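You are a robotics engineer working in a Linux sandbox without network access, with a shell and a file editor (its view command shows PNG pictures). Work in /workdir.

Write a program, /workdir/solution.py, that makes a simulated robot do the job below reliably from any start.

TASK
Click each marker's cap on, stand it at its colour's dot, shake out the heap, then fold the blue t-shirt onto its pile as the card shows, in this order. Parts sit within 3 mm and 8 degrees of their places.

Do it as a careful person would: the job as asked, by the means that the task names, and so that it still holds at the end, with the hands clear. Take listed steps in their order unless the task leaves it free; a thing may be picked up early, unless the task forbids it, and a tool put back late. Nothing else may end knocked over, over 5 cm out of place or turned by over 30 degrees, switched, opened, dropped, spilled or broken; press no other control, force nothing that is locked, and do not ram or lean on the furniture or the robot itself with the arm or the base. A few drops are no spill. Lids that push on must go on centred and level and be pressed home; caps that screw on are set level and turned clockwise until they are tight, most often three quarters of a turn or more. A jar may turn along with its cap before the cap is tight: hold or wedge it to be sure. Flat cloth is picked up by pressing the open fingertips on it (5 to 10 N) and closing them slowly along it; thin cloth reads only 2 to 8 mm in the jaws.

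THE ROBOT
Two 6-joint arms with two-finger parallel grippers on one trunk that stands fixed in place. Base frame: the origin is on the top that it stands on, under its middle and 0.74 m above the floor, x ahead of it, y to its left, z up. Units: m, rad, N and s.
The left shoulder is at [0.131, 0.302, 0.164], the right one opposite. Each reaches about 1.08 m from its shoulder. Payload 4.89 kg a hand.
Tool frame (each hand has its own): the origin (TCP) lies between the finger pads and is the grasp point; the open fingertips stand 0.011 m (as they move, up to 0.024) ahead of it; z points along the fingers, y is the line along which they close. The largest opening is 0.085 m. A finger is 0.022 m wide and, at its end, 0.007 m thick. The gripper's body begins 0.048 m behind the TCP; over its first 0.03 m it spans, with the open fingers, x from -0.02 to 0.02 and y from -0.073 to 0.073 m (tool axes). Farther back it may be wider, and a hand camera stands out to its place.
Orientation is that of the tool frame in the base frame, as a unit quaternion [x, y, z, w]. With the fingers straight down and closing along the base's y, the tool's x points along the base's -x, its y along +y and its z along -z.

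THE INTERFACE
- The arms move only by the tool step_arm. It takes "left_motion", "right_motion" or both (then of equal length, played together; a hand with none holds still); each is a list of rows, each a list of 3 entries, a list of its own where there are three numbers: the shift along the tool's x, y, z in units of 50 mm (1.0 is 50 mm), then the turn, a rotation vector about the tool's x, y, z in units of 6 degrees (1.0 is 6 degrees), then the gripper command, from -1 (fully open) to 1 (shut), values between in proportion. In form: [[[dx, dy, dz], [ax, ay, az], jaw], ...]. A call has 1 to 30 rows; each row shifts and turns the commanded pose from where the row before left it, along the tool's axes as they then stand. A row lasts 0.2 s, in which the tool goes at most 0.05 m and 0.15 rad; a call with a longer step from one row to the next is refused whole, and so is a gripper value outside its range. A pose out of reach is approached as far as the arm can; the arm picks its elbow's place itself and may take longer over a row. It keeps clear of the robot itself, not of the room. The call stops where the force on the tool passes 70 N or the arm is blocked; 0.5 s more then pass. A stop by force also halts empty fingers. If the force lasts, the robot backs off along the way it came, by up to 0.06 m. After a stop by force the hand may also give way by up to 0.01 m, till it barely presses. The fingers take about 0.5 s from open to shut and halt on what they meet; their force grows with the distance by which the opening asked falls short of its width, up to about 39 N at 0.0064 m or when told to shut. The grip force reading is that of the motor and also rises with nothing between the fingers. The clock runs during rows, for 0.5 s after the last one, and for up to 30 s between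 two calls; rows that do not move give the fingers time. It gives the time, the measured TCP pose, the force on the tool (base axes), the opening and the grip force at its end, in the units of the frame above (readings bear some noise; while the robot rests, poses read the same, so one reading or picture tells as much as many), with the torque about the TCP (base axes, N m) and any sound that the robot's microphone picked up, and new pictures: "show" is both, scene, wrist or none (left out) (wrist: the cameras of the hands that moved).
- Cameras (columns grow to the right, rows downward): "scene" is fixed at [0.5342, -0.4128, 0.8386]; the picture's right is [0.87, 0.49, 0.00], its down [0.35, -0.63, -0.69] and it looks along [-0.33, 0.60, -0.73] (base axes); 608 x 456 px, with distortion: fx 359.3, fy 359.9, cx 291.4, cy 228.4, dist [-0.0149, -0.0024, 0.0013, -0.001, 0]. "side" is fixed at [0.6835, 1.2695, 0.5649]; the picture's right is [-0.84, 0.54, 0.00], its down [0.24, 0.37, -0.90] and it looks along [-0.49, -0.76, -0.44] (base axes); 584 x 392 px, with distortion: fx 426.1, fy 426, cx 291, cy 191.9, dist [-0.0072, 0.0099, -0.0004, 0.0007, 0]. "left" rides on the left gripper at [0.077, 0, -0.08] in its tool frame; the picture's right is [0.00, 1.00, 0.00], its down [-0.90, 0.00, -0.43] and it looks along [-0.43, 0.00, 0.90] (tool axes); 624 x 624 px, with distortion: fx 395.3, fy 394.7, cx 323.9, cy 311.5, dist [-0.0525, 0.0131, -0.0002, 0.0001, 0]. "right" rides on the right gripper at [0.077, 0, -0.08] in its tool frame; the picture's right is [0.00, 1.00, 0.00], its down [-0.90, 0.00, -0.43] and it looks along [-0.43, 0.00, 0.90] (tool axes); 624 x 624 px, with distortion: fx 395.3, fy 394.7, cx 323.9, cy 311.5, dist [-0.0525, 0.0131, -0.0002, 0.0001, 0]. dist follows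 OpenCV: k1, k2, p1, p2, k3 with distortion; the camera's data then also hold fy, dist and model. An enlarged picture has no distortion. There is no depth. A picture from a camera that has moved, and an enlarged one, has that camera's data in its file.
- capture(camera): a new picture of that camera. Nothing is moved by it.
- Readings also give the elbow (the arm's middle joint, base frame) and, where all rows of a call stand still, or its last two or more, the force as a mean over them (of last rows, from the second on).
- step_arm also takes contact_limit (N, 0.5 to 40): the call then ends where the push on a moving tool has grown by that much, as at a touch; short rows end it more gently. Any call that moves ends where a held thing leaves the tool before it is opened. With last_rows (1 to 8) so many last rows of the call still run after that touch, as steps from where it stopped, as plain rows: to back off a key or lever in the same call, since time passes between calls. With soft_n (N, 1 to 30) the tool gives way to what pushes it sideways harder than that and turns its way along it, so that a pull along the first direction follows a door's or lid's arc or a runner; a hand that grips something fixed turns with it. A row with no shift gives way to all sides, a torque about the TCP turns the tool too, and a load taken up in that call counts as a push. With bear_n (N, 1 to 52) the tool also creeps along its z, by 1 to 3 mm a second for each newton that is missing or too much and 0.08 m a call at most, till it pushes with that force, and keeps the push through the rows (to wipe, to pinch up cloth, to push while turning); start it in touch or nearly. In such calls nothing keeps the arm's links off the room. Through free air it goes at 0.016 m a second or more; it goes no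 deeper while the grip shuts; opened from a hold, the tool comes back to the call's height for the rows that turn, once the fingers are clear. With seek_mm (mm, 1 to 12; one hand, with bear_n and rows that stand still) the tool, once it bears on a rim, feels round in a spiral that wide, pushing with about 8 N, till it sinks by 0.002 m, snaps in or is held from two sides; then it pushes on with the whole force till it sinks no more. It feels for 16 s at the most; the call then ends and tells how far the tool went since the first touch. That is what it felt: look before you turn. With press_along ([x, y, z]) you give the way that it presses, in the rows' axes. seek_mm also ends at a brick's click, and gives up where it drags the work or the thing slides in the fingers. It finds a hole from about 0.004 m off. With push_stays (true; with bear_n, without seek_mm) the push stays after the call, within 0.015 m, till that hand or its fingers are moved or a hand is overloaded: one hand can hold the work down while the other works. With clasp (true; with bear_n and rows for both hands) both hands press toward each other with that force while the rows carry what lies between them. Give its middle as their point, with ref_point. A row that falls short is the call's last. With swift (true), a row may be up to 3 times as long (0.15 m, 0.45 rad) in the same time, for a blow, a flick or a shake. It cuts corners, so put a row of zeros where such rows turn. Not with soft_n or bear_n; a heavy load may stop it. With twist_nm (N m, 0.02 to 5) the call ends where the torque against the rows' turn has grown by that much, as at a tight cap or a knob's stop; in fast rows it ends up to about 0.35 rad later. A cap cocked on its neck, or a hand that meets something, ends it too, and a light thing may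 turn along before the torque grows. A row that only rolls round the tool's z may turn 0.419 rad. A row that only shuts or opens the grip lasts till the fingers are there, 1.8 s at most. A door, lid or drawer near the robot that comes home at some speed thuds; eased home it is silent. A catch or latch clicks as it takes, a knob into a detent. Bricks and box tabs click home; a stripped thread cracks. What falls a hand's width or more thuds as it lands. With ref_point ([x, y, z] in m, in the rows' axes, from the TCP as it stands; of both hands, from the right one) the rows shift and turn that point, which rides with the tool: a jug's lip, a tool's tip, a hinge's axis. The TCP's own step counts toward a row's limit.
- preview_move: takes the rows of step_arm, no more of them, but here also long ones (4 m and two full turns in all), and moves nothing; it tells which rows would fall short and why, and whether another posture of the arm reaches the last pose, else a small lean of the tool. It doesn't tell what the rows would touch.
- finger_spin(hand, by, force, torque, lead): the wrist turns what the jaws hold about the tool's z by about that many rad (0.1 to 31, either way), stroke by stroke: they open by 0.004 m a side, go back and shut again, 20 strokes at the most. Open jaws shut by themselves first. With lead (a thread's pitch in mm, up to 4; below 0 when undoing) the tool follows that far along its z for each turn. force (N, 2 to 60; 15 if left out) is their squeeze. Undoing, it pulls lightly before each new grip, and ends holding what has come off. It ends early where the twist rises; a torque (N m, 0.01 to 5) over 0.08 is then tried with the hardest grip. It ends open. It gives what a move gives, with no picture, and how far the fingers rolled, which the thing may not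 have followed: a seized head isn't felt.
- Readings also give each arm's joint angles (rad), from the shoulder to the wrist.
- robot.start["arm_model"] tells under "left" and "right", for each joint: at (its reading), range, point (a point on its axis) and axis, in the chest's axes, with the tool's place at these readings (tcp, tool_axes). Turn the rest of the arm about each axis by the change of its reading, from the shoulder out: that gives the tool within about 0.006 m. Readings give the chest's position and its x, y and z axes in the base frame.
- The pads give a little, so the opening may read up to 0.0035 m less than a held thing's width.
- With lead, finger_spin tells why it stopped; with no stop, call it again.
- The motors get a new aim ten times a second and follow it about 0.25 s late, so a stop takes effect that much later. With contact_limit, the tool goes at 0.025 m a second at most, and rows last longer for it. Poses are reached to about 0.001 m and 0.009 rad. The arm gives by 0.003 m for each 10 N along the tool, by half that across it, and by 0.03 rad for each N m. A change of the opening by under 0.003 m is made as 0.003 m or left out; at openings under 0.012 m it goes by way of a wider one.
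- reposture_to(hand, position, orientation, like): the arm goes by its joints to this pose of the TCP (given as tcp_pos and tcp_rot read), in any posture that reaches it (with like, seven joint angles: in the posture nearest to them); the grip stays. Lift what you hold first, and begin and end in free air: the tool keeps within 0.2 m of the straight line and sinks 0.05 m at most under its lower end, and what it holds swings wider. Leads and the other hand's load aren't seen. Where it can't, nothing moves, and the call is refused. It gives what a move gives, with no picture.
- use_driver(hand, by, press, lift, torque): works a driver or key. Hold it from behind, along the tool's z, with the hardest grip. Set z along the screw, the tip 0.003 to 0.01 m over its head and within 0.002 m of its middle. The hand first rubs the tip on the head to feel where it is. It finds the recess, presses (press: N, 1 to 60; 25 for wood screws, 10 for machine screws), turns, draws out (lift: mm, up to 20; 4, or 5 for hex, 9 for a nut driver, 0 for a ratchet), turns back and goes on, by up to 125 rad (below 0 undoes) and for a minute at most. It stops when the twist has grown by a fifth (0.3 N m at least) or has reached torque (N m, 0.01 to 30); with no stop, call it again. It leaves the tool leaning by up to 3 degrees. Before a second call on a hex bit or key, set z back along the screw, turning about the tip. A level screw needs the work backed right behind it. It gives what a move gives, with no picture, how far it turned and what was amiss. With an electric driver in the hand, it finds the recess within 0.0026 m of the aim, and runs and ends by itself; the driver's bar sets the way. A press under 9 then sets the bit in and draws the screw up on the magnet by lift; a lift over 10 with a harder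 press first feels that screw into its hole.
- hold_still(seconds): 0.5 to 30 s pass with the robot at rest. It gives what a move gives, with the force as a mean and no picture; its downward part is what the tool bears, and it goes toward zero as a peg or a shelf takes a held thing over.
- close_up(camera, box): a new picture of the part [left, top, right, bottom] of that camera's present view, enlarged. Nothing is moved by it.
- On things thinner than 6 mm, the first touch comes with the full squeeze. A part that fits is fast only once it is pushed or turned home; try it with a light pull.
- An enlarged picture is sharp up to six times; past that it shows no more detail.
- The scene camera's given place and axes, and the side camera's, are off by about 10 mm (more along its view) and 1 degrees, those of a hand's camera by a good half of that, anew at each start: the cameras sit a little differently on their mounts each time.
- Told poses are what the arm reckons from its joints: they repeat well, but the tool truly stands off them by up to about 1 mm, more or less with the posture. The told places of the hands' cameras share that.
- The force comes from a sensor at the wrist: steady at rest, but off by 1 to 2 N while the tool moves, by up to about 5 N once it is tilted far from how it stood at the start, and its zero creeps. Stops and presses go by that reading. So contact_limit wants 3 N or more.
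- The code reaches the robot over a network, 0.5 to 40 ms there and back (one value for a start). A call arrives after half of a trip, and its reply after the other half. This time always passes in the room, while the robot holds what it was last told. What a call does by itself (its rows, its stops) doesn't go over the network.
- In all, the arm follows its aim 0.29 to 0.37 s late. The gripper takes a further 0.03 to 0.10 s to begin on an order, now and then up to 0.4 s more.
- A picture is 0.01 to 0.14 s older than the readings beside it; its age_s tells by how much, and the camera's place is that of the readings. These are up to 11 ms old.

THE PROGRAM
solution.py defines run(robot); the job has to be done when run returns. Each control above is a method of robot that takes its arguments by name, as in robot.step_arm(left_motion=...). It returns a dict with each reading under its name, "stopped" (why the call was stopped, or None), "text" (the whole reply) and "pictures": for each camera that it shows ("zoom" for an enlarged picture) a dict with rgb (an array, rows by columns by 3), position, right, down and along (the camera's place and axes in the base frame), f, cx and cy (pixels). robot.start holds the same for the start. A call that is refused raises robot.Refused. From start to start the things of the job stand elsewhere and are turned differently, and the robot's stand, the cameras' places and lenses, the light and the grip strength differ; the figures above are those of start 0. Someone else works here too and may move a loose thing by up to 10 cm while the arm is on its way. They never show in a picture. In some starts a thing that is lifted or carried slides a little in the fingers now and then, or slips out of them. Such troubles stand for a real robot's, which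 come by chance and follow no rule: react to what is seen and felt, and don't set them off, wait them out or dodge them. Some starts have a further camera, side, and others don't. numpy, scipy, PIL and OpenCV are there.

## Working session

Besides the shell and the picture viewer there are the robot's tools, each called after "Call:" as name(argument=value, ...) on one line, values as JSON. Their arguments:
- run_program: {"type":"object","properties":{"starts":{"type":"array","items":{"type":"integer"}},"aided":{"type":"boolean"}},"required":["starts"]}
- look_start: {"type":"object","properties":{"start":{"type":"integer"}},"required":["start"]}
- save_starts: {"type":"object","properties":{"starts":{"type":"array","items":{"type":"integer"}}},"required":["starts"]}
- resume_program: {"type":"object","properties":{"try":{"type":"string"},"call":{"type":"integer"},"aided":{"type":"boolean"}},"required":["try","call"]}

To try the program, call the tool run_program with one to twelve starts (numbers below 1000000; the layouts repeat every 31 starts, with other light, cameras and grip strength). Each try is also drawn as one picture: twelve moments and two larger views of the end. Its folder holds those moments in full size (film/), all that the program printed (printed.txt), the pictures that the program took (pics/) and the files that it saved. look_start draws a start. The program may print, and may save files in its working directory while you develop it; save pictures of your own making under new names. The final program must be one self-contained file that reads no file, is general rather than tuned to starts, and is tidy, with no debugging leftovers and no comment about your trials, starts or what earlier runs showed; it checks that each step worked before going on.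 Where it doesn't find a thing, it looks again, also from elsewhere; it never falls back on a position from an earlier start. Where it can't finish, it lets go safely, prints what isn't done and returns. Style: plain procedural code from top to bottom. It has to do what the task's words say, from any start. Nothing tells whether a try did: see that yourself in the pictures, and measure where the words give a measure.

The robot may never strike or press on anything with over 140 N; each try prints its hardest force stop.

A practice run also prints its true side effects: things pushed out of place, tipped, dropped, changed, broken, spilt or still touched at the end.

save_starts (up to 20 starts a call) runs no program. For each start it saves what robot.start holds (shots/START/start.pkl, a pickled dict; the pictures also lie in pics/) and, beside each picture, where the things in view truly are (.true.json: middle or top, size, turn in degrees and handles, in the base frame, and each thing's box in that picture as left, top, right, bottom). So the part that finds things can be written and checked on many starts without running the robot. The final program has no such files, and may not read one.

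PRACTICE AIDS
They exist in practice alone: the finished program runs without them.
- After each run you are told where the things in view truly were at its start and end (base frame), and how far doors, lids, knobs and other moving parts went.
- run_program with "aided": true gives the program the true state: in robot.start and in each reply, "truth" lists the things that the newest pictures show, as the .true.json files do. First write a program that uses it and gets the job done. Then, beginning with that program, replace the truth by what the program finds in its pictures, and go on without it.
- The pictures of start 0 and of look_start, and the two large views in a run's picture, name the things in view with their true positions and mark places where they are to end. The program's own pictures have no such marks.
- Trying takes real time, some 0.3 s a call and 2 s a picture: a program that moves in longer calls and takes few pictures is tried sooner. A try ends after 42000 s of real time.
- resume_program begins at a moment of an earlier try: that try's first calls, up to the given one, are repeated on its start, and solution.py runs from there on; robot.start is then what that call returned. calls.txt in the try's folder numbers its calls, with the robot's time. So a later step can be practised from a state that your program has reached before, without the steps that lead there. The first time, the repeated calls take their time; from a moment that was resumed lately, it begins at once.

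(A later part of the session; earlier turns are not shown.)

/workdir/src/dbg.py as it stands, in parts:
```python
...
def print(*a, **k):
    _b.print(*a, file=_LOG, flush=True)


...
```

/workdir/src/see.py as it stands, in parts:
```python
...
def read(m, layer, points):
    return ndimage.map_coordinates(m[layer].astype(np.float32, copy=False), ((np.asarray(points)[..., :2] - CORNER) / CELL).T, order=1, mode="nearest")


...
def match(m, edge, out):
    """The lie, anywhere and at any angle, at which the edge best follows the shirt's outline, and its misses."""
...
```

Call:
run_program(starts=[8,11,19,22,23,2,24,21,25,1,6,16], aided=true)

```text
start 8: the program ran to its end; ended at 340 s after 142 calls; force stops 0; side effects: none; picture: runs/070_start8/film.png
truly, at the start (base frame, m): red marker middle [0.34, -0.021, 0.017], turned 104.0 degrees; yellow marker middle [0.45, -0.021, 0.017], turned 104.0 degrees; green marker middle [0.285, -0.021, 0.017], turned 104.0 degrees; purple marker middle [0.395, -0.021, 0.017], turned 104.0 degrees; red marker cap middle [0.195, -0.006, 0.019], turned 179.0 degrees; yellow marker cap middle [0.107, 0.014, 0.019], turned -2.0 degrees; green marker cap middle [0.231, -0.048, 0.019], turned 180.0 degrees; purple marker cap middle [0.062, -0.045, 0.01], turned 178.0 degrees; blue t-shirt middle [-0.023, 1.049, -0.005], its own corners (two of the hem, then the upper outer ends) [[-0.032, 0.969, -0.038], [-0.046, 1.046, -0.039], [0.077, 1.06, -0.039], [-0.099, 0.993, -0.037]], the middle of its top edge [0.035, 1.139, -0.038], 17% lying open; folded blue t-shirt middle [0.35, 0.181, 0.04], turned 91.0 degrees; folded blue t-shirt middle [0.342, 0.176, 0.019], turned 89.0 degrees; class board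 middle [0.285, 0.098, 0.011], turned 90.0 degrees; marker block middle [0.127, 0.208, 0.029], turned 90.0 degrees
truly, at the end (base frame, m): red marker middle [0.34, -0.021, 0.017], turned 102.0 degrees; yellow marker middle [0.45, -0.021, 0.017], turned 102.0 degrees; green marker middle [0.285, -0.021, 0.017], turned 102.0 degrees; purple marker middle [0.395, -0.021, 0.017], turned 102.0 degrees; red marker cap middle [0.192, -0.006, 0.019], turned -167.0 degrees; yellow marker cap middle [0.109, 0.015, 0.019], turned 44.0 degrees; green marker cap middle [0.228, -0.048, 0.019], turned -166.0 degrees; purple marker cap middle [0.062, -0.045, 0.01], turned 178.0 degrees; blue t-shirt middle [0.295, 0.617, 0.005], its own corners (two of the hem, then the upper outer ends) [[0.508, 0.409, 0.011], [0.176, 0.335, 0.01], [0.013, 0.672, 0.001], [0.525, 0.803, 0.001]], the middle of its top edge [0.284, 0.745, 0.002], 88% lying open; folded blue t-shirt middle [0.351, 0.181, 0.04], turned 91.0 degrees; folded blue t-shirt middle [0.342, 0.176, 0.019], turned 89.0 degrees; marker block middle [0.143, 0.21, 0.029], turned 89.0 degrees

start 11: the program ran to its end; ended at 472 s after 194 calls; force stops 0; side effects: none; picture: runs/070_start11/film.png
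truly, at the start (base frame, m): red marker middle [0.34, -0.021, 0.017], turned 105.0 degrees; yellow marker middle [0.45, -0.021, 0.017], turned 105.0 degrees; green marker middle [0.285, -0.021, 0.017], turned 105.0 degrees; purple marker middle [0.395, -0.021, 0.017], turned 105.0 degrees; red marker cap middle [0.16, 0.089, 0.019], turned 120.0 degrees; yellow marker cap middle [0.11, 0.078, 0.019], turned -112.0 degrees; green marker cap middle [0.247, -0.061, 0.019], turned 97.0 degrees; purple marker cap middle [0.09, -0.077, 0.019], turned 57.0 degrees; blue t-shirt middle [0.059, 1.055, -0.005], its own corners (two of the hem, then the upper outer ends) [[0.063, 0.974, -0.038], [0.037, 1.048, -0.039], [0.156, 1.081, -0.039], [-0.007, 0.987, -0.037]], the middle of its top edge [0.102, 1.152, -0.038], 17% lying open; folded blue t-shirt middle [0.35, 0.181, 0.04], turned 91.0 degrees; folded blue t-shirt middle [0.342, 0.176, 0.019], turned 89.0 degrees; class board middle [0.285, 0.098, 0.011], turned 90.0 degrees; marker block middle [0.127, 0.208, 0.029], turned 90.0 degrees
truly, at the end (base frame, m): red marker middle [0.34, -0.021, 0.017], turned 104.0 degrees; yellow marker middle [0.45, -0.021, 0.017], turned 104.0 degrees; green marker middle [0.285, -0.021, 0.017], turned 104.0 degrees; purple marker middle [0.395, -0.021, 0.017], turned 104.0 degrees; red marker cap middle [0.158, 0.088, 0.019], turned -152.0 degrees; yellow marker cap middle [0.107, 0.078, 0.019], turned 168.0 degrees; green marker cap middle [0.245, -0.061, 0.019], turned -180.0 degrees; purple marker cap middle [0.089, -0.074, 0.018], turned 124.0 degrees; blue t-shirt middle [0.364, 0.175, 0.063], its own corners (two of the hem, then the upper outer ends) [[0.263, 0.135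, 0.06], [0.274, 0.248, 0.06], [0.388, 0.181, 0.06], [0.377, 0.228, 0.056]], the middle of its top edge [0.247, 0.181, 0.058], 28% lying open; class board middle [0.285, 0.098, 0.011], turned 90.0 degrees; folded blue t-shirt middle [0.35, 0.181, 0.04], turned 91.0 degrees; folded blue t-shirt middle [0.342, 0.176, 0.019], turned 89.0 degrees; marker block middle [0.127, 0.208, 0.029], turned 90.0 degrees

start 19: the program ran to its end; ended at 342 s after 133 calls; force stops 0; side effects: none; picture: runs/070_start19/film.png
truly, at the start (base frame, m): red marker middle [0.34, -0.021, 0.017], turned 105.0 degrees; yellow marker middle [0.45, -0.021, 0.017], turned 105.0 degrees; green marker middle [0.285, -0.021, 0.017], turned 105.0 degrees; purple marker middle [0.395, -0.021, 0.017], turned 105.0 degrees; red marker cap middle [0.187, 0.008, 0.018], turned -179.0 degrees; yellow marker cap middle [0.1, 0.012, 0.018], turned 61.0 degrees; green marker cap middle [0.213, -0.083, 0.019], turned 45.0 degrees; purple marker cap middle [0.132, -0.085, 0.018], turned 72.0 degrees; blue t-shirt middle [0.072, 1.036, -0.005], its own corners (two of the hem, then the upper outer ends) [[0.07, 0.956, -0.038], [0.049, 1.031, -0.039], [0.17, 1.056, -0.039], [0.001, 0.973, -0.037]], the middle of its top edge [0.121, 1.131, -0.038], 17% lying open; folded blue t-shirt middle [0.35, 0.181, 0.04], turned 91.0 degrees; folded blue t-shirt middle [0.342, 0.176, 0.019], turned 89.0 degrees; class board middle [0.285, 0.098, 0.011], turned 90.0 degrees
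truly, at the end (base frame, m): red marker middle [0.34, -0.026, 0.017], turned 103.0 degrees; yellow marker middle [0.45, -0.025, 0.017], turned 103.0 degrees; green marker middle [0.285, -0.026, 0.017], turned 103.0 degrees; purple marker middle [0.395, -0.026, 0.017], turned 103.0 degrees; red marker cap middle [0.187, 0.003, 0.019], turned -179.0 degrees; yellow marker cap middle [0.098, 0.002, 0.018], turned -121.0 degrees; green marker cap middle [0.214, -0.087, 0.019], turned 46.0 degrees; purple marker cap middle [0.133, -0.089, 0.019], turned 72.0 degrees; blue t-shirt middle [0.3, 0.569, 0.008], its own corners (two of the hem, then the upper outer ends) [[0.349, 0.328, 0.007], [0.253, 0.321, 0.015], [0.309, 0.691, 0.01], [0.274, 0.7, 0.032]], the middle of its top edge [0.285, 0.783, 0.002], 49% lying open; folded blue t-shirt middle [0.349, 0.175, 0.04], turned 92.0 degrees; folded blue t-shirt middle [0.34, 0.171, 0.019], turned 89.0 degrees; marker block middle [0.139, 0.208, 0.029], turned 89.0 degrees

start 22: the program ran to its end; ended at 339 s after 128 calls; force stops 0; side effects: none; picture: runs/070_start22/film.png
truly, at the start (base frame, m): red marker middle [0.34, -0.021, 0.017], turned 105.0 degrees; yellow marker middle [0.45, -0.021, 0.017], turned 105.0 degrees; green marker middle [0.285, -0.021, 0.017], turned 105.0 degrees; purple marker middle [0.395, -0.021, 0.017], turned 105.0 degrees; red marker cap middle [0.25, 0.001, 0.019], turned 178.0 degrees; yellow marker cap middle [0.176, 0.099, 0.019], turned 95.0 degrees; green marker cap middle [0.21, -0.052, 0.03], turned -90.0 degrees; purple marker cap middle [0.112, -0.061, 0.019], turned 93.0 degrees; blue t-shirt middle [0.002, 1.05, -0.005], its own corners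 (two of the hem, then the upper outer ends) [[-0.014, 0.971, -0.038], [-0.021, 1.049, -0.039], [0.103, 1.051, -0.039], [-0.079, 1.001, -0.037]], the middle of its top edge [0.068, 1.134, -0.038], 17% lying open; folded blue t-shirt middle [0.35, 0.181, 0.04], turned 91.0 degrees; folded blue t-shirt middle [0.342, 0.176, 0.019], turned 89.0 degrees; class board middle [0.285, 0.098, 0.011], turned 90.0 degrees
truly, at the end (base frame, m): red marker middle [0.34, -0.021, 0.017], turned 105.0 degrees; yellow marker middle [0.45, -0.021, 0.017], turned 105.0 degrees; green marker middle [0.285, -0.021, 0.017], turned 105.0 degrees; purple marker middle [0.395, -0.021, 0.017], turned 105.0 degrees; red marker cap middle [0.25, 0.001, 0.019], turned 178.0 degrees; yellow marker cap middle [0.176, 0.099, 0.019], turned 95.0 degrees; green marker cap middle [0.21, -0.052, 0.03], turned -90.0 degrees; purple marker cap middle [0.112, -0.061, 0.019], turned 93.0 degrees; blue t-shirt middle [0.253, 0.599, 0.009], its own corners (two of the hem, then the upper outer ends) [[0.057, 0.735, 0.003], [0.134, 0.658, 0.002], [0.358, 0.4, 0.001], [0.356, 0.786, 0.012]], the middle of its top edge [0.443, 0.526, 0.024], 58% lying open; folded blue t-shirt middle [0.35, 0.181, 0.04], turned 91.0 degrees; folded blue t-shirt middle [0.342, 0.176, 0.019], turned 89.0 degrees; marker block middle [0.127, 0.208, 0.029], turned 90.0 degrees

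start 23: the program ran to its end; ended at 376 s after 155 calls; force stops 0; side effects: none; picture: runs/070_start23/film.png
truly, at the start (base frame, m): red marker middle [0.34, -0.021, 0.017], turned 105.0 degrees; yellow marker middle [0.45, -0.021, 0.017], turned 105.0 degrees; green marker middle [0.285, -0.021, 0.017], turned 105.0 degrees; purple marker middle [0.395, -0.021, 0.017], turned 105.0 degrees; red marker cap middle [0.206, -0.005, 0.019], turned -121.0 degrees; yellow marker cap middle [0.112, 0.04, 0.019], turned -88.0 degrees; green marker cap middle [0.139, -0.09, 0.019], turned 165.0 degrees; purple marker cap middle [0.093, -0.131, 0.009], turned -88.0 degrees; blue t-shirt middle [0.017, 1.054, -0.005], its own corners (two of the hem, then the upper outer ends) [[0.004, 0.974, -0.038], [-0.006, 1.052, -0.039], [0.117, 1.059, -0.039], [-0.062, 1.002, -0.037]], the middle of its top edge [0.079, 1.14, -0.038], 17% lying open; folded blue t-shirt middle [0.35, 0.181, 0.04], turned 91.0 degrees; folded blue t-shirt middle [0.342, 0.176, 0.019], turned 89.0 degrees; class board middle [0.285, 0.098, 0.011], turned 90.0 degrees; marker block middle [0.127, 0.208, 0.029], turned 90.0 degrees
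truly, at the end (base frame, m): red marker middle [0.34, -0.021, 0.017], turned 104.0 degrees; yellow marker middle [0.45, -0.021, 0.017], turned 104.0 degrees; green marker middle [0.285, -0.021, 0.017], turned 104.0 degrees; purple marker middle [0.395, -0.021, 0.017], turned 104.0 degrees; red marker cap middle [0.203, -0.005, 0.019], turned 167.0 degrees; yellow marker cap middle [0.11, 0.039, 0.019], turned -166.0 degrees; green marker cap middle [0.139, -0.088, 0.019], turned 90.0 degrees; purple marker cap middle [0.093, -0.131, 0.009], turned -88.0 degrees; blue t-shirt middle [0.361, 0.181, 0.062], its own corners (two of the hem, then the upper outer ends) [[0.259, 0.124, 0.056], [0.286, 0.237, 0.059], [0.362, 0.131, 0.061], [0.346, 0.236, 0.056]], the middle of its top edge [0.245, 0.18, 0.058], 29% lying open; class board middle [0.285, 0.098, 0.011], turned 90.0 degrees; folded blue t-shirt middle [0.35, 0.18, 0.04], turned 91.0 degrees; folded blue t-shirt middle [0.342, 0.176, 0.019], turned 89.0 degrees; marker block middle [0.127, 0.208, 0.029], turned 90.0 degrees

start 2: the program ran to its end; ended at 417 s after 165 calls; force stops 0; side effects: none; picture: runs/070_start2/film.png
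truly, at the start (base frame, m): red marker middle [0.39, -0.071, 0.017], turned 105.0 degrees; yellow marker middle [0.5, -0.071, 0.017], turned 105.0 degrees; green marker middle [0.335, -0.071, 0.017], turned 105.0 degrees; purple marker middle [0.445, -0.071, 0.017], turned 105.0 degrees; red marker cap middle [0.225, 0.04, 0.019], turned -49.0 degrees; yellow marker cap middle [0.143, 0.018, 0.019], turned 164.0 degrees; green marker cap middle [0.289, -0.096, 0.019], turned 138.0 degrees; purple marker cap middle [0.189, -0.084, 0.019], turned 59.0 degrees; blue t-shirt middle [0.11, 1.012, -0.005], its own corners (two of the hem, then the upper outer ends) [[0.102, 0.932, -0.038], [0.088, 1.009, -0.039], [0.21, 1.023, -0.039], [0.034, 0.956, -0.037]], the middle of its top edge [0.168, 1.102, -0.038], 17% lying open; folded blue t-shirt middle [0.4, 0.131, 0.04], turned 91.0 degrees; folded blue t-shirt middle [0.392, 0.126, 0.019], turned 89.0 degrees; class board middle [0.335, 0.048, 0.011], turned 90.0 degrees; marker block middle [0.177, 0.158, 0.029], turned 90.0 degrees
truly, at the end (base frame, m): red marker middle [0.39, -0.071, 0.017], turned 104.0 degrees; yellow marker middle [0.5, -0.071, 0.017], turned 104.0 degrees; green marker middle [0.335, -0.071, 0.017], turned 104.0 degrees; purple marker middle [0.445, -0.071, 0.017], turned 104.0 degrees; red marker cap middle [0.227, 0.041, 0.019], turned 41.0 degrees; yellow marker cap middle [0.143, 0.021, 0.018], turned 102.0 degrees; green marker cap middle [0.29, -0.094, 0.019], turned 50.0 degrees; purple marker cap middle [0.188, -0.082, 0.019], turned 138.0 degrees; blue t-shirt middle [0.411, 0.135, 0.062], its own corners (two of the hem, then the upper outer ends) [[0.309, 0.095, 0.056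], [0.338, 0.224, 0.068], [0.429, 0.091, 0.065], [0.373, 0.161, 0.055]], the middle of its top edge [0.304, 0.136, 0.056], 29% lying open; folded blue t-shirt middle [0.4, 0.13, 0.04], turned 91.0 degrees; folded blue t-shirt middle [0.392, 0.126, 0.019], turned 89.0 degrees; marker block middle [0.177, 0.158, 0.029], turned 90.0 degrees

start 24: the program ran to its end; ended at 397 s after 145 calls; force stops 0; side effects: none; picture: runs/070_start24/film.png
truly, at the start (base frame, m): red marker middle [0.39, -0.071, 0.017], turned 105.0 degrees; yellow marker middle [0.5, -0.071, 0.017], turned 105.0 degrees; green marker middle [0.335, -0.071, 0.017], turned 105.0 degrees; purple marker middle [0.445, -0.071, 0.017], turned 105.0 degrees; red marker cap middle [0.279, -0.061, 0.019], turned -53.0 degrees; yellow marker cap middle [0.156, -0.058, 0.019], turned -27.0 degrees; green marker cap middle [0.274, -0.128, 0.019], turned 134.0 degrees; purple marker cap middle [0.215, -0.117, 0.019], turned -81.0 degrees; blue t-shirt middle [0.05, 0.997, -0.005], its own corners (two of the hem, then the upper outer ends) [[0.038, 0.917, -0.038], [0.027, 0.994, -0.039], [0.15, 1.004, -0.039], [-0.028, 0.943, -0.037]], the middle of its top edge [0.11, 1.084, -0.038], 17% lying open; folded blue t-shirt middle [0.4, 0.131, 0.04], turned 91.0 degrees; folded blue t-shirt middle [0.392, 0.126, 0.019], turned 89.0 degrees; class board middle [0.335, 0.048, 0.011], turned 90.0 degrees; marker block middle [0.177, 0.158, 0.029], turned 90.0 degrees
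truly, at the end (base frame, m): red marker middle [0.39, -0.071, 0.017], turned 105.0 degrees; yellow marker middle [0.5, -0.071, 0.017], turned 105.0 degrees; green marker middle [0.335, -0.071, 0.017], turned 105.0 degrees; purple marker middle [0.445, -0.071, 0.017], turned 105.0 degrees; red marker cap middle [0.279, -0.061, 0.019], turned -53.0 degrees; yellow marker cap middle [0.156, -0.058, 0.019], turned -27.0 degrees; green marker cap middle [0.274, -0.128, 0.019], turned 134.0 degrees; purple marker cap middle [0.215, -0.117, 0.019], turned -81.0 degrees; blue t-shirt middle [0.269, 0.577, 0.005], its own corners (two of the hem, then the upper outer ends) [[-0.022, 0.732, 0.007], [0.317, 0.743, 0.017], [0.453, 0.386, 0.002], [0.348, 0.779, 0.006]], the middle of its top edge [0.434, 0.509, 0.002], 58% lying open; folded blue t-shirt middle [0.4, 0.131, 0.04], turned 91.0 degrees; folded blue t-shirt middle [0.392, 0.126, 0.019], turned 89.0 degrees; marker block middle [0.177, 0.158, 0.029], turned 90.0 degrees

start 21: the program ran to its end; ended at 439 s after 180 calls; force stops 0; side effects: none; picture: runs/070_start21/film.png
truly, at the start (base frame, m): red marker middle [0.34, -0.221, 0.017], turned 105.0 degrees; yellow marker middle [0.45, -0.221, 0.017], turned 105.0 degrees; green marker middle [0.285, -0.221, 0.017], turned 105.0 degrees; purple marker middle [0.395, -0.221, 0.017], turned 105.0 degrees; red marker cap middle [0.192, -0.212, 0.019], turned 143.0 degrees; yellow marker cap middle [0.101, -0.113, 0.019], turned 103.0 degrees; green marker cap middle [0.193, -0.274, 0.019], turned 59.0 degrees; purple marker cap middle [0.079, -0.29, 0.017], turned -152.0 degrees; blue t-shirt middle [0.068, 0.851, -0.005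], its own corners (two of the hem, then the upper outer ends) [[0.064, 0.77, -0.038], [0.045, 0.846, -0.039], [0.166, 0.868, -0.039], [-0.005, 0.79, -0.037]], the middle of its top edge [0.119, 0.944, -0.038], 17% lying open; folded blue t-shirt middle [0.35, -0.019, 0.04], turned 91.0 degrees; folded blue t-shirt middle [0.342, -0.024, 0.019], turned 89.0 degrees; class board middle [0.285, -0.102, 0.011], turned 90.0 degrees; marker block middle [0.127, 0.008, 0.029], turned 90.0 degrees
truly, at the end (base frame, m): red marker middle [0.34, -0.221, 0.017], turned 104.0 degrees; yellow marker middle [0.45, -0.221, 0.017], turned 104.0 degrees; green marker middle [0.285, -0.221, 0.017], turned 104.0 degrees; purple marker middle [0.395, -0.221, 0.017], turned 104.0 degrees; red marker cap middle [0.191, -0.21, 0.019], turned 144.0 degrees; yellow marker cap middle [0.1, -0.111, 0.019], turned 102.0 degrees; green marker cap middle [0.194, -0.272, 0.019], turned 53.0 degrees; purple marker cap middle [0.079, -0.29, 0.016], turned -152.0 degrees; blue t-shirt middle [0.365, -0.015, 0.063], its own corners (two of the hem, then the upper outer ends) [[0.271, -0.079, 0.06], [0.252, 0.072, 0.059], [0.355, -0.066, 0.065], [0.344, -0.007, 0.056]], the middle of its top edge [0.254, -0.031, 0.054], 28% lying open; class board middle [0.285, -0.102, 0.011], turned 90.0 degrees; folded blue t-shirt middle [0.35, -0.019, 0.04], turned 91.0 degrees; folded blue t-shirt middle [0.342, -0.024, 0.019], turned 89.0 degrees; rag middle [0.099, 1.064, -0.015], its own corners [[0.035, 1.041, -0.032], [0.099, 0.982, -0.021], [0.046, 1.025, 0.019], [0.112, 1.176, -0.039]], 21% lying open; marker block middle [0.127, 0.008, 0.029], turned 90.0 degrees

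start 25: the program ran to its end; ended at 449 s after 178 calls; force stops 0; side effects: none; picture: runs/070_start25/film.png
truly, at the start (base frame, m): red marker middle [0.34, -0.221, 0.017], turned 104.0 degrees; yellow marker middle [0.45, -0.221, 0.017], turned 104.0 degrees; green marker middle [0.285, -0.221, 0.017], turned 104.0 degrees; purple marker middle [0.395, -0.221, 0.017], turned 104.0 degrees; red marker cap middle [0.175, -0.143, 0.019], turned -168.0 degrees; yellow marker cap middle [0.111, -0.16, 0.019], turned 159.0 degrees; green marker cap middle [0.244, -0.24, 0.019], turned -137.0 degrees; purple marker cap middle [0.155, -0.34, 0.009], turned -123.0 degrees; blue t-shirt middle [0.058, 0.838, -0.005], its own corners (two of the hem, then the upper outer ends) [[0.047, 0.758, -0.038], [0.035, 0.835, -0.039], [0.157, 0.846, -0.039], [-0.02, 0.783, -0.037]], the middle of its top edge [0.117, 0.925, -0.038], 18% lying open; folded blue t-shirt middle [0.35, -0.019, 0.04], turned 91.0 degrees; folded blue t-shirt middle [0.342, -0.024, 0.019], turned 89.0 degrees; class board middle [0.285, -0.102, 0.011], turned 90.0 degrees; marker block middle [0.127, 0.008, 0.029], turned 90.0 degrees
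truly, at the end (base frame, m): red marker middle [0.34, -0.221, 0.017], turned 104.0 degrees; yellow marker middle [0.45, -0.221, 0.017], turned 104.0 degrees; green marker middle [0.285, -0.221, 0.017], turned 104.0 degrees; purple marker middle [0.395, -0.221, 0.017], turned 104.0 degrees; red marker cap middle [0.173, -0.142, 0.019], turned 122.0 degrees; yellow marker cap middle [0.111, -0.157, 0.019], turned 81.0 degrees; green marker cap middle [0.242, -0.239, 0.019], turned 154.0 degrees; purple marker cap middle [0.155, -0.34, 0.009], turned -123.0 degrees; blue t-shirt middle [0.362, -0.012, 0.064], its own corners (two of the hem, then the upper outer ends) [[0.252, -0.076, 0.066], [0.263, 0.042, 0.065], [0.378, -0.052, 0.068], [0.363, -0.003, 0.055]], the middle of its top edge [0.252, -0.025, 0.067], 28% lying open; class board middle [0.285, -0.102, 0.011], turned 90.0 degrees; folded blue t-shirt middle [0.35, -0.02, 0.04], turned 91.0 degrees; folded blue t-shirt middle [0.342, -0.024, 0.019], turned 89.0 degrees; rag middle [0.099, 1.064, -0.015], its own corners [[0.035, 1.041, -0.032], [0.099, 0.982, -0.021], [0.046, 1.025, 0.019], [0.112, 1.176, -0.039]], 21% lying open; marker block middle [0.127, 0.008, 0.029], turned 90.0 degrees

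start 1: the program ran to its end; ended at 378 s after 140 calls; force stops 0; side effects: none; picture: runs/070_start1/film.png
truly, at the start (base frame, m): red marker middle [0.34, -0.121, 0.017], turned 104.0 degrees; yellow marker middle [0.45, -0.121, 0.017], turned 104.0 degrees; green marker middle [0.285, -0.121, 0.017], turned 104.0 degrees; purple marker middle [0.395, -0.121, 0.017], turned 104.0 degrees; red marker cap middle [0.175, -0.004, 0.018], turned 82.0 degrees; yellow marker cap middle [0.137, -0.036, 0.018], turned -166.0 degrees; green marker cap middle [0.228, -0.165, 0.019], turned 161.0 degrees; purple marker cap middle [0.03, -0.103, 0.01], turned -60.0 degrees; blue t-shirt middle [0.052, 0.956, -0.005], its own corners (two of the hem, then the upper outer ends) [[0.037, 0.877, -0.038], [0.029, 0.954, -0.039], [0.152, 0.96, -0.039], [-0.028, 0.905, -0.037]], the middle of its top edge [0.116, 1.041, -0.038], 17% lying open; folded blue t-shirt middle [0.35, 0.081, 0.04], turned 91.0 degrees; folded blue t-shirt middle [0.342, 0.076, 0.019], turned 89.0 degrees; class board middle [0.285, -0.002, 0.011], turned 90.0 degrees
truly, at the end (base frame, m): red marker middle [0.34, -0.121, 0.017], turned 104.0 degrees; yellow marker middle [0.45, -0.121, 0.017], turned 104.0 degrees; green marker middle [0.285, -0.121, 0.017], turned 104.0 degrees; purple marker middle [0.395, -0.121, 0.017], turned 104.0 degrees; red marker cap middle [0.175, -0.004, 0.018], turned 82.0 degrees; yellow marker cap middle [0.137, -0.036, 0.018], turned -166.0 degrees; green marker cap middle [0.228, -0.165, 0.019], turned 161.0 degrees; purple marker cap middle [0.03, -0.103, 0.01], turned -60.0 degrees; blue t-shirt middle [0.276, 0.506, 0.007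], its own corners (two of the hem, then the upper outer ends) [[0.378, 0.739, 0.004], [0.197, 0.583, 0.001], [0.29, 0.587, 0.011], [0.491, 0.428, 0.013]], the middle of its top edge [0.363, 0.332, 0.009], 61% lying open; folded blue t-shirt middle [0.35, 0.081, 0.04], turned 91.0 degrees; folded blue t-shirt middle [0.342, 0.076, 0.019], turned 89.0 degrees

start 6: the program ran to its end; ended at 367 s after 144 calls; force stops 0; side effects: none; picture: runs/070_start6/film.png
truly, at the start (base frame, m): red marker middle [0.34, -0.121, 0.017], turned 105.0 degrees; yellow marker middle [0.45, -0.121, 0.017], turned 105.0 degrees; green marker middle [0.285, -0.121, 0.017], turned 105.0 degrees; purple marker middle [0.395, -0.121, 0.017], turned 105.0 degrees; red marker cap middle [0.172, -0.115, 0.019], turned 69.0 degrees; yellow marker cap middle [0.103, -0.028, 0.019], turned -44.0 degrees; green marker cap middle [0.187, -0.184, 0.019], turned 46.0 degrees; purple marker cap middle [0.15, -0.177, 0.019], turned -161.0 degrees; blue t-shirt middle [0.004, 0.951, -0.005], its own corners (two of the hem, then the upper outer ends) [[0.007, 0.87, -0.038], [-0.018, 0.944, -0.039], [0.101, 0.976, -0.039], [-0.063, 0.884, -0.037]], the middle of its top edge [0.048, 1.048, -0.038], 18% lying open; folded blue t-shirt middle [0.35, 0.081, 0.04], turned 91.0 degrees; folded blue t-shirt middle [0.342, 0.076, 0.019], turned 89.0 degrees; class board middle [0.285, -0.002, 0.011], turned 90.0 degrees; marker block middle [0.127, 0.108, 0.029], turned 90.0 degrees
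truly, at the end (base frame, m): red marker middle [0.34, -0.121, 0.017], turned 105.0 degrees; yellow marker middle [0.45, -0.121, 0.017], turned 105.0 degrees; green marker middle [0.285, -0.121, 0.017], turned 105.0 degrees; purple marker middle [0.395, -0.121, 0.017], turned 105.0 degrees; red marker cap middle [0.172, -0.115, 0.019], turned 69.0 degrees; yellow marker cap middle [0.103, -0.028, 0.019], turned -44.0 degrees; green marker cap middle [0.187, -0.184, 0.019], turned 46.0 degrees; purple marker cap middle [0.15, -0.177, 0.019], turned -161.0 degrees; blue t-shirt middle [0.229, 0.505, 0.006], its own corners (two of the hem, then the upper outer ends) [[0.436, 0.317, 0.002], [0.331, 0.617, 0.013], [0.008, 0.651, 0.012], [0.445, 0.52, 0.009]], the middle of its top edge [0.198, 0.664, 0.002], 56% lying open; folded blue t-shirt middle [0.35, 0.081, 0.04], turned 91.0 degrees

start 16: the program ran to its end; ended at 422 s after 174 calls; force stops 0; side effects: none; picture: runs/070_start16/film.png
truly, at the start (base frame, m): red marker middle [0.34, -0.121, 0.017], turned 104.0 degrees; yellow marker middle [0.45, -0.121, 0.017], turned 104.0 degrees; green marker middle [0.285, -0.121, 0.017], turned 104.0 degrees; purple marker middle [0.395, -0.121, 0.017], turned 104.0 degrees; red marker cap middle [0.179, -0.07, 0.019], turned 14.0 degrees; yellow marker cap middle [0.14, -0.082, 0.03], turned -90.0 degrees; green marker cap middle [0.229, -0.127, 0.019], turned 28.0 degrees; purple marker cap middle [0.123, -0.235, 0.01], turned -69.0 degrees; blue t-shirt middle [-0.013, 0.93, -0.005], its own corners (two of the hem, then the upper outer ends) [[-0.016, 0.849, -0.038], [-0.036, 0.925, -0.039], [0.085, 0.948, -0.039], [-0.085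, 0.868, -0.037]], the middle of its top edge [0.037, 1.023, -0.038], 17% lying open; folded blue t-shirt middle [0.35, 0.081, 0.04], turned 91.0 degrees; folded blue t-shirt middle [0.342, 0.076, 0.019], turned 89.0 degrees; class board middle [0.285, -0.002, 0.011], turned 90.0 degrees; marker block middle [0.127, 0.108, 0.029], turned 90.0 degrees
truly, at the end (base frame, m): red marker middle [0.34, -0.121, 0.017], turned 104.0 degrees; yellow marker middle [0.45, -0.121, 0.017], turned 104.0 degrees; green marker middle [0.285, -0.121, 0.017], turned 104.0 degrees; purple marker middle [0.395, -0.121, 0.017], turned 104.0 degrees; red marker cap middle [0.179, -0.068, 0.019], turned 93.0 degrees; yellow marker cap middle [0.14, -0.082, 0.03], turned -90.0 degrees; green marker cap middle [0.229, -0.124, 0.019], turned 107.0 degrees; purple marker cap middle [0.123, -0.235, 0.01], turned -69.0 degrees; blue t-shirt middle [0.36, 0.084, 0.063], its own corners (two of the hem, then the upper outer ends) [[0.258, 0.018, 0.062], [0.249, 0.127, 0.06], [0.375, 0.055, 0.061], [0.322, 0.113, 0.056]], the middle of its top edge [0.248, 0.071, 0.061], 28% lying open; class board middle [0.285, -0.002, 0.011], turned 90.0 degrees; folded blue t-shirt middle [0.35, 0.08, 0.04], turned 91.0 degrees; folded blue t-shirt middle [0.342, 0.076, 0.019], turned 88.0 degrees; marker block middle [0.127, 0.108, 0.029], turned 90.0 degrees
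```

```bash
cd /workdir && cat > lg2.py <<'E'
import glob,re,sys
for r in sys.argv[1:]:
  for d in sorted(glob.glob(f'runs/{r}*')):
    out=[]
    for l in open(d+'/log.txt').read().splitlines():
        if l.startswith('   truth'): continue
        if m:=re.match(r'open \[.*?([\d.]+)\s*\] .*\] ([\d.]+) print ([\d.]+) \| 1 (-?\d+) ([\d.]+) \| -1 (-?\d+) ([\d.]+)',l): out.append(f"\n  <{m[2]}{'u' if float(m[3])>4 else 'd'} {m[4]}:{m[5]} {m[6]}:{m[7]}>")
        elif m:=re.match(r'\[pinch (.*) cost (\d+)\] t=([\d.]+).*w([\d.]+) \|.*w([\d.]+)',l): out.append('P'+','.join(f"{h}{int(float(t))}={float(m[4 if h=='l' else 5])*1e4:.0f}" for h,t in re.findall(r'([lr])\[\s*\S+\s+(\S+?)\]',m[1]))+f"@{float(m[3]):.0f}")
        elif m:=re.match(r'\[slide (.*)\] t=',l): out.append('S'+','.join(f"{(float(a)**2+float(b)**2)**.5*1e3:.0f}" for a,b in re.findall(r'\] \[\s*(\S+)\s+(\S+?)\s*\]',m[1])))
        elif m:=re.match(r'length ([\d.]+) span ([\d.]+)',l): out.append(f"L{float(m[1]):.2f}/{float(m[2]):.2f}")
        elif m:=re.match(r'check (-?1) .*\] (.*)',l): out.append(f"chk[{m[2]}]")
        elif m:=re.match(r'neck off (\[.*?\])',l): out.append("neck"+m[1])
        elif m:=re.match(r'heights (\S+) (\S+) .*?\((\d+)\).*?\((\d+)\)\) low (\S+) collar (\S+)',l): out.append("H"+"/".join(f"{float(m[k])*1e3:.0f}" for k in (1,2,5,6))+f"({m[3]},{m[4]})")
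        elif re.match('STUCK|CRASH|failed|on pile|Trace',l): out.append('!'+re.sub(r"'|fold_shirt', |; the commanded pose is now the measured one|a move was stopped: ","",l)[:150]+'!')
    print('==',d[5:],' '.join(out))
E
python lg2.py 070
```

```text
== 070_start1 Pl0=60@53 Pr-15=20@89 L0.45/0.42 
  <0.00d 2:0.60 311:0.65> Pl0=41@146 Pr30=24@173 L0.59/0.57 
  <0.00d 14:0.53 5:0.98> Pl0=24@222 Pr30=56@254 L0.53/0.50 
  <0.00u 321:0.60 197:0.49> Pl0=43@307 Pr-15=24@339 L0.42/0.40
== 070_start11 Pl0=40@49 Pr16=53@81 L0.46/0.49 
  <0.00u 97:0.90 135:0.60> Pr30=29,l15=19@122 
  <0.73d 105:0.79 254:0.73> Pr30=24,l15=32@160 
  <0.00u 104:1.00 251:0.75> Pr30=24,l15=29@195 
  <0.87d 106:1.00 104:0.83> S10,3 S10,3 
  <0.93d 106:1.00 104:0.86> Pr31=24,l45=19@269 chk[0.86 1.00 -0.005 0.014] Pr30=24,l-15=32@297 chk[0.78 0.95 -0.005 0.017] Pr16=65,l16=36@339 neck[-0.001  0.002] Pl0=79,r-14=72@395 H76/105/65/65(192,142) H75/94/64/63(199,0) H75/92/65/63(10,155) !on pile [-0.12   0.118 -0.12   0.114] [-0.005  0.001]!
== 070_start16 Pl0=41@51 Pr16=19@89 L0.45/0.50 
  <0.00u 88:0.94 129:0.63> Pr30=19,l-30=15@150 
  <0.83d 101:0.79 100:0.92> S9,7 
  <0.85d 101:0.78 101:0.92> 
  <0.86d 101:0.79 101:0.92> Pr31=19,l45=15@217 chk[0.78 0.97 -0.012 0.020] Pr15=22,l0=41@250 chk[0.91 0.96 -0.003 0.016] Pr15=30,l15=33@292 neck[-0.006  0.002] Pl-1=81,r-14=81@349 H75/124/68/67(112,0) H74/90/66/64(27,0) H72/84/64/62(0,113) !on pile [-0.115  0.117 -0.113  0.117] [-0.006  0.001]!
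== 070_start19 Pl-1=53@47 Pr15=21@82 L0.47/0.48 
  <0.00u 95:0.97 132:0.54> Pr31=56,l0=18@137 
  <0.65d 94:0.95 100:0.81> S1,13 S8,21 
  <0.87d 93:0.94 97:0.98> Pr30=18,l45=24@223 !failed lay an arm fell short of its goal! chk[0.73 0.87 -0.016 0.035] Pr15=21,l15=32@253 chk[0.85 0.99 -0.014 0.015] Pr-15=0,l18=59@294 Pr-15=21,l18=59@310 Pr-15=49,l18=59@321 !STUCK an arm fell short of its goal [fold, fold_hem, follow, go, play]!
== 070_start2 Pl0=52@53 Pr15=15@91 L0.45/0.49 
  <0.00u 95:0.97 133:0.60> Pr15=22,l15=15@136 
  <0.91d 102:0.98 100:0.95> Pr15=37,l45=0@176 Pr15=37,l45=0@183 Pr15=37,l45=0@191 !STUCK the fingers didnt get hold of the shirt [fold, fold_side, pinch]! 
  <0.94d 100:0.98 100:0.95> Pr15=30,l45=0@211 Pr15=30,l45=4@223 Pr15=30,l46=44@237 chk[0.64 0.92 -0.007 0.022] Pr15=48,l0=48@269 chk[0.61 0.88 -0.002 0.024] Pr3=59,l15=67@307 neck[-0.008 -0.008] Pl0=81,r-14=70@365 H75/86/67/62(18,158) !on pile [-0.118  0.113 -0.105  0.129] [-0.009  0.005]! !STUCK the shirt doesnt lie neatly on the pile [fold, check_pile]!
== 070_start21 Pl0=72@51 Pr15=20@86 L0.41/0.49 
  <0.00u 94:0.86 237:0.52> Pr-30=28,l14=28@149 
  <0.62d 94:0.84 96:0.71> S11,12 S14,12 
  <0.94d 93:0.86 94:0.93> Pr15=44,l58=36@223 chk[0.57 0.88 -0.005 0.030] Pr0=24,l-15=28@253 chk[0.58 0.83 -0.005 0.022] Pr16=24,l15=28@291 Pr16=60,l15=28@303 neck[-0.01   0.002] Pl0=80,r-14=84@365 H75/110/65/63(193,9) H75/110/65/61(196,5) H75/121/65/60(175,0) !on pile [-0.117  0.112 -0.111  0.119] [-0.003 -0.001]!
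== 070_start22 Pl0=56@48 Pr15=40@93 L0.46/0.49 
  <0.00u 90:0.98 131:0.62> Pr31=20,l-30=20@151 
  <0.91d 100:0.79 100:0.94> Pr30=24,l45=24@191 chk[0.66 0.78 -0.009 0.056] !STUCK a sides fold isnt straight [fold, fold_side]! 
  <0.51d 99:0.83 250:0.63> Pr30=44,l15=24@236 
  <0.00u 312:0.56 257:0.65> Pl15=20@273 Pr15=20@306 L0.51/0.51
== 070_start23 Pl0=36@41 Pr15=28@78 L0.46/0.47 
  <0.00u 87:1.00 128:0.62> Pr15=48,l-30=24@136 
  <0.89d 105:0.94 105:1.00> Pr30=20,l45=24@172 chk[0.82 0.98 -0.009 0.017] Pr30=48,l0=52@205 chk[0.90 0.97 -0.004 0.016] Pr17=68,l15=60@243 neck[-0.003 -0.003] Pl0=80,r-15=80@298 H70/111/61/56(196,0) H70/112/61/56(197,15) H69/105/61/56(119,158) !on pile [-0.116  0.117 -0.121  0.125] [-0.005  0.007]!
== 070_start24 Pl0=58@54 Pr15=16@90 L0.45/0.48 
  <0.00u 94:1.00 133:0.62> Pr16=29,l15=19@137 
  <0.75d 100:0.83 101:0.75> Pr15=32,l15=32@176 
  <0.00u 106:0.98 105:0.73> Pr15=26,l15=26@211 
  <0.69d 103:0.79 104:0.75> Pr15=26,l14=26@250 
  <0.00u 105:1.00 105:0.75> Pr30=32,l15=26@294 
  <0.66d 104:0.79 104:0.75> Pl1=19@334 Pr-30=35@370 L0.61/0.58
== 070_start25 Pl0=65@54 Pr15=43@94 L0.44/0.46 
  <0.00u 90:0.90 224:0.52> Pr-15=20,l14=20@152 
  <0.75d 92:0.76 97:0.90> S5,26 S10,16 
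  <0.93d 96:0.81 96:0.90> Pr15=29,l58=20@240 chk[0.78 0.94 -0.008 0.035] Pr0=29,l-15=49@273 chk[0.56 0.90 -0.003 0.019] Pr15=43,l15=49@313 neck[-0.007  0.001] Pl0=85,r-14=68@374 H76/117/66/67(113,0) H75/111/65/67(198,7) H75/87/63/66(37,49) !on pile [-0.114  0.118 -0.106  0.114] [-0.005  0.008]!
== 070_start6 Pl0=32@46 Pr0=26@76 L0.43/0.44 
  <0.00d 3:0.63 351:0.87> Pl0=19@125 Pr0=16@159 L0.50/0.52 
  <0.00u 153:0.95 302:0.70> Pl0=19@217 Pr-15=26@244 L0.55/0.57 
  <0.00u 10:0.55 2:0.95> Pl0=19@293 Pr0=3@325 Pr1=19@331 L0.53/0.53
== 070_start8 Pl0=48@47 Pr15=23@83 L0.47/0.48 
  <0.00u 92:1.00 133:0.59> Pr30=37,l15=16@138 
  <0.85d 94:0.97 97:0.85> S10,11 
  <0.84d 93:0.97 97:0.87> S5,11 S9,9 
  <0.92d 94:1.00 97:0.85> Pr45=0,l30=23@242 Pr45=0,l30=23@249 Pr45=0,l30=23@256 !STUCK the fingers didnt get hold of the shirt [fold, fold_side, pinch]! 
  <0.90d 94:1.00 97:0.82> Pr15=21,l15=28@281 
  <0.00u 109:1.00 257:0.71> Pr30=21,l15=21@318
```

```bash
cd /workdir && ONLY=flat W=7 python all.py 070 && cp tmp/a.png tmp/flat.png;  ONLY=pile W=8 python all.py 070 && cp tmp/a.png tmp/pile.png; ONLY=diag W=5 python all.py 070_start1/ 070_start6 070_start22 070_start24 && cp tmp/a.png tmp/diag.png; grep -h "##" runs/070*/log.txt | cut -c1-260 | sort | uniq -c | sort -rn | head -20
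```

```text
      1    ## step_arm right hand out of reach, approached as far as the arm can: row 1 (row 1: the arm would meet the other arm; short by 0.014 m and 0.052 rad) [[0.387, 0.342, 0.046, 0.065, 0.987, 0.022, -0.148], [0.23, 0.329, 0.032, 0.917, -0.369, -0.126, -0.081]]
      1    ## step_arm left hand out of reach, approached as far as the arm can: row 2 (row 2: the arm would meet the robot's body; short by 0.004 m and 0.0 rad) [[0.311, 0.672, 0.035, 0.874, -0.017, 0.485, 0.011], [0.254, 0.332, 0.038, 0.224, 0.94, 0.063, -0.251]]
      1    ## step_arm left hand out of reach, approached as far as the arm can: row 18 (row 18: the arm would meet the robot's body; short by 0.006 m and 0.017 rad) [[0.309, 0.672, 0.035, 0.874, -0.017, 0.485, 0.011], [0.248, 0.332, 0.035, 0.219, 0.941, 0.06, -0.252]
```

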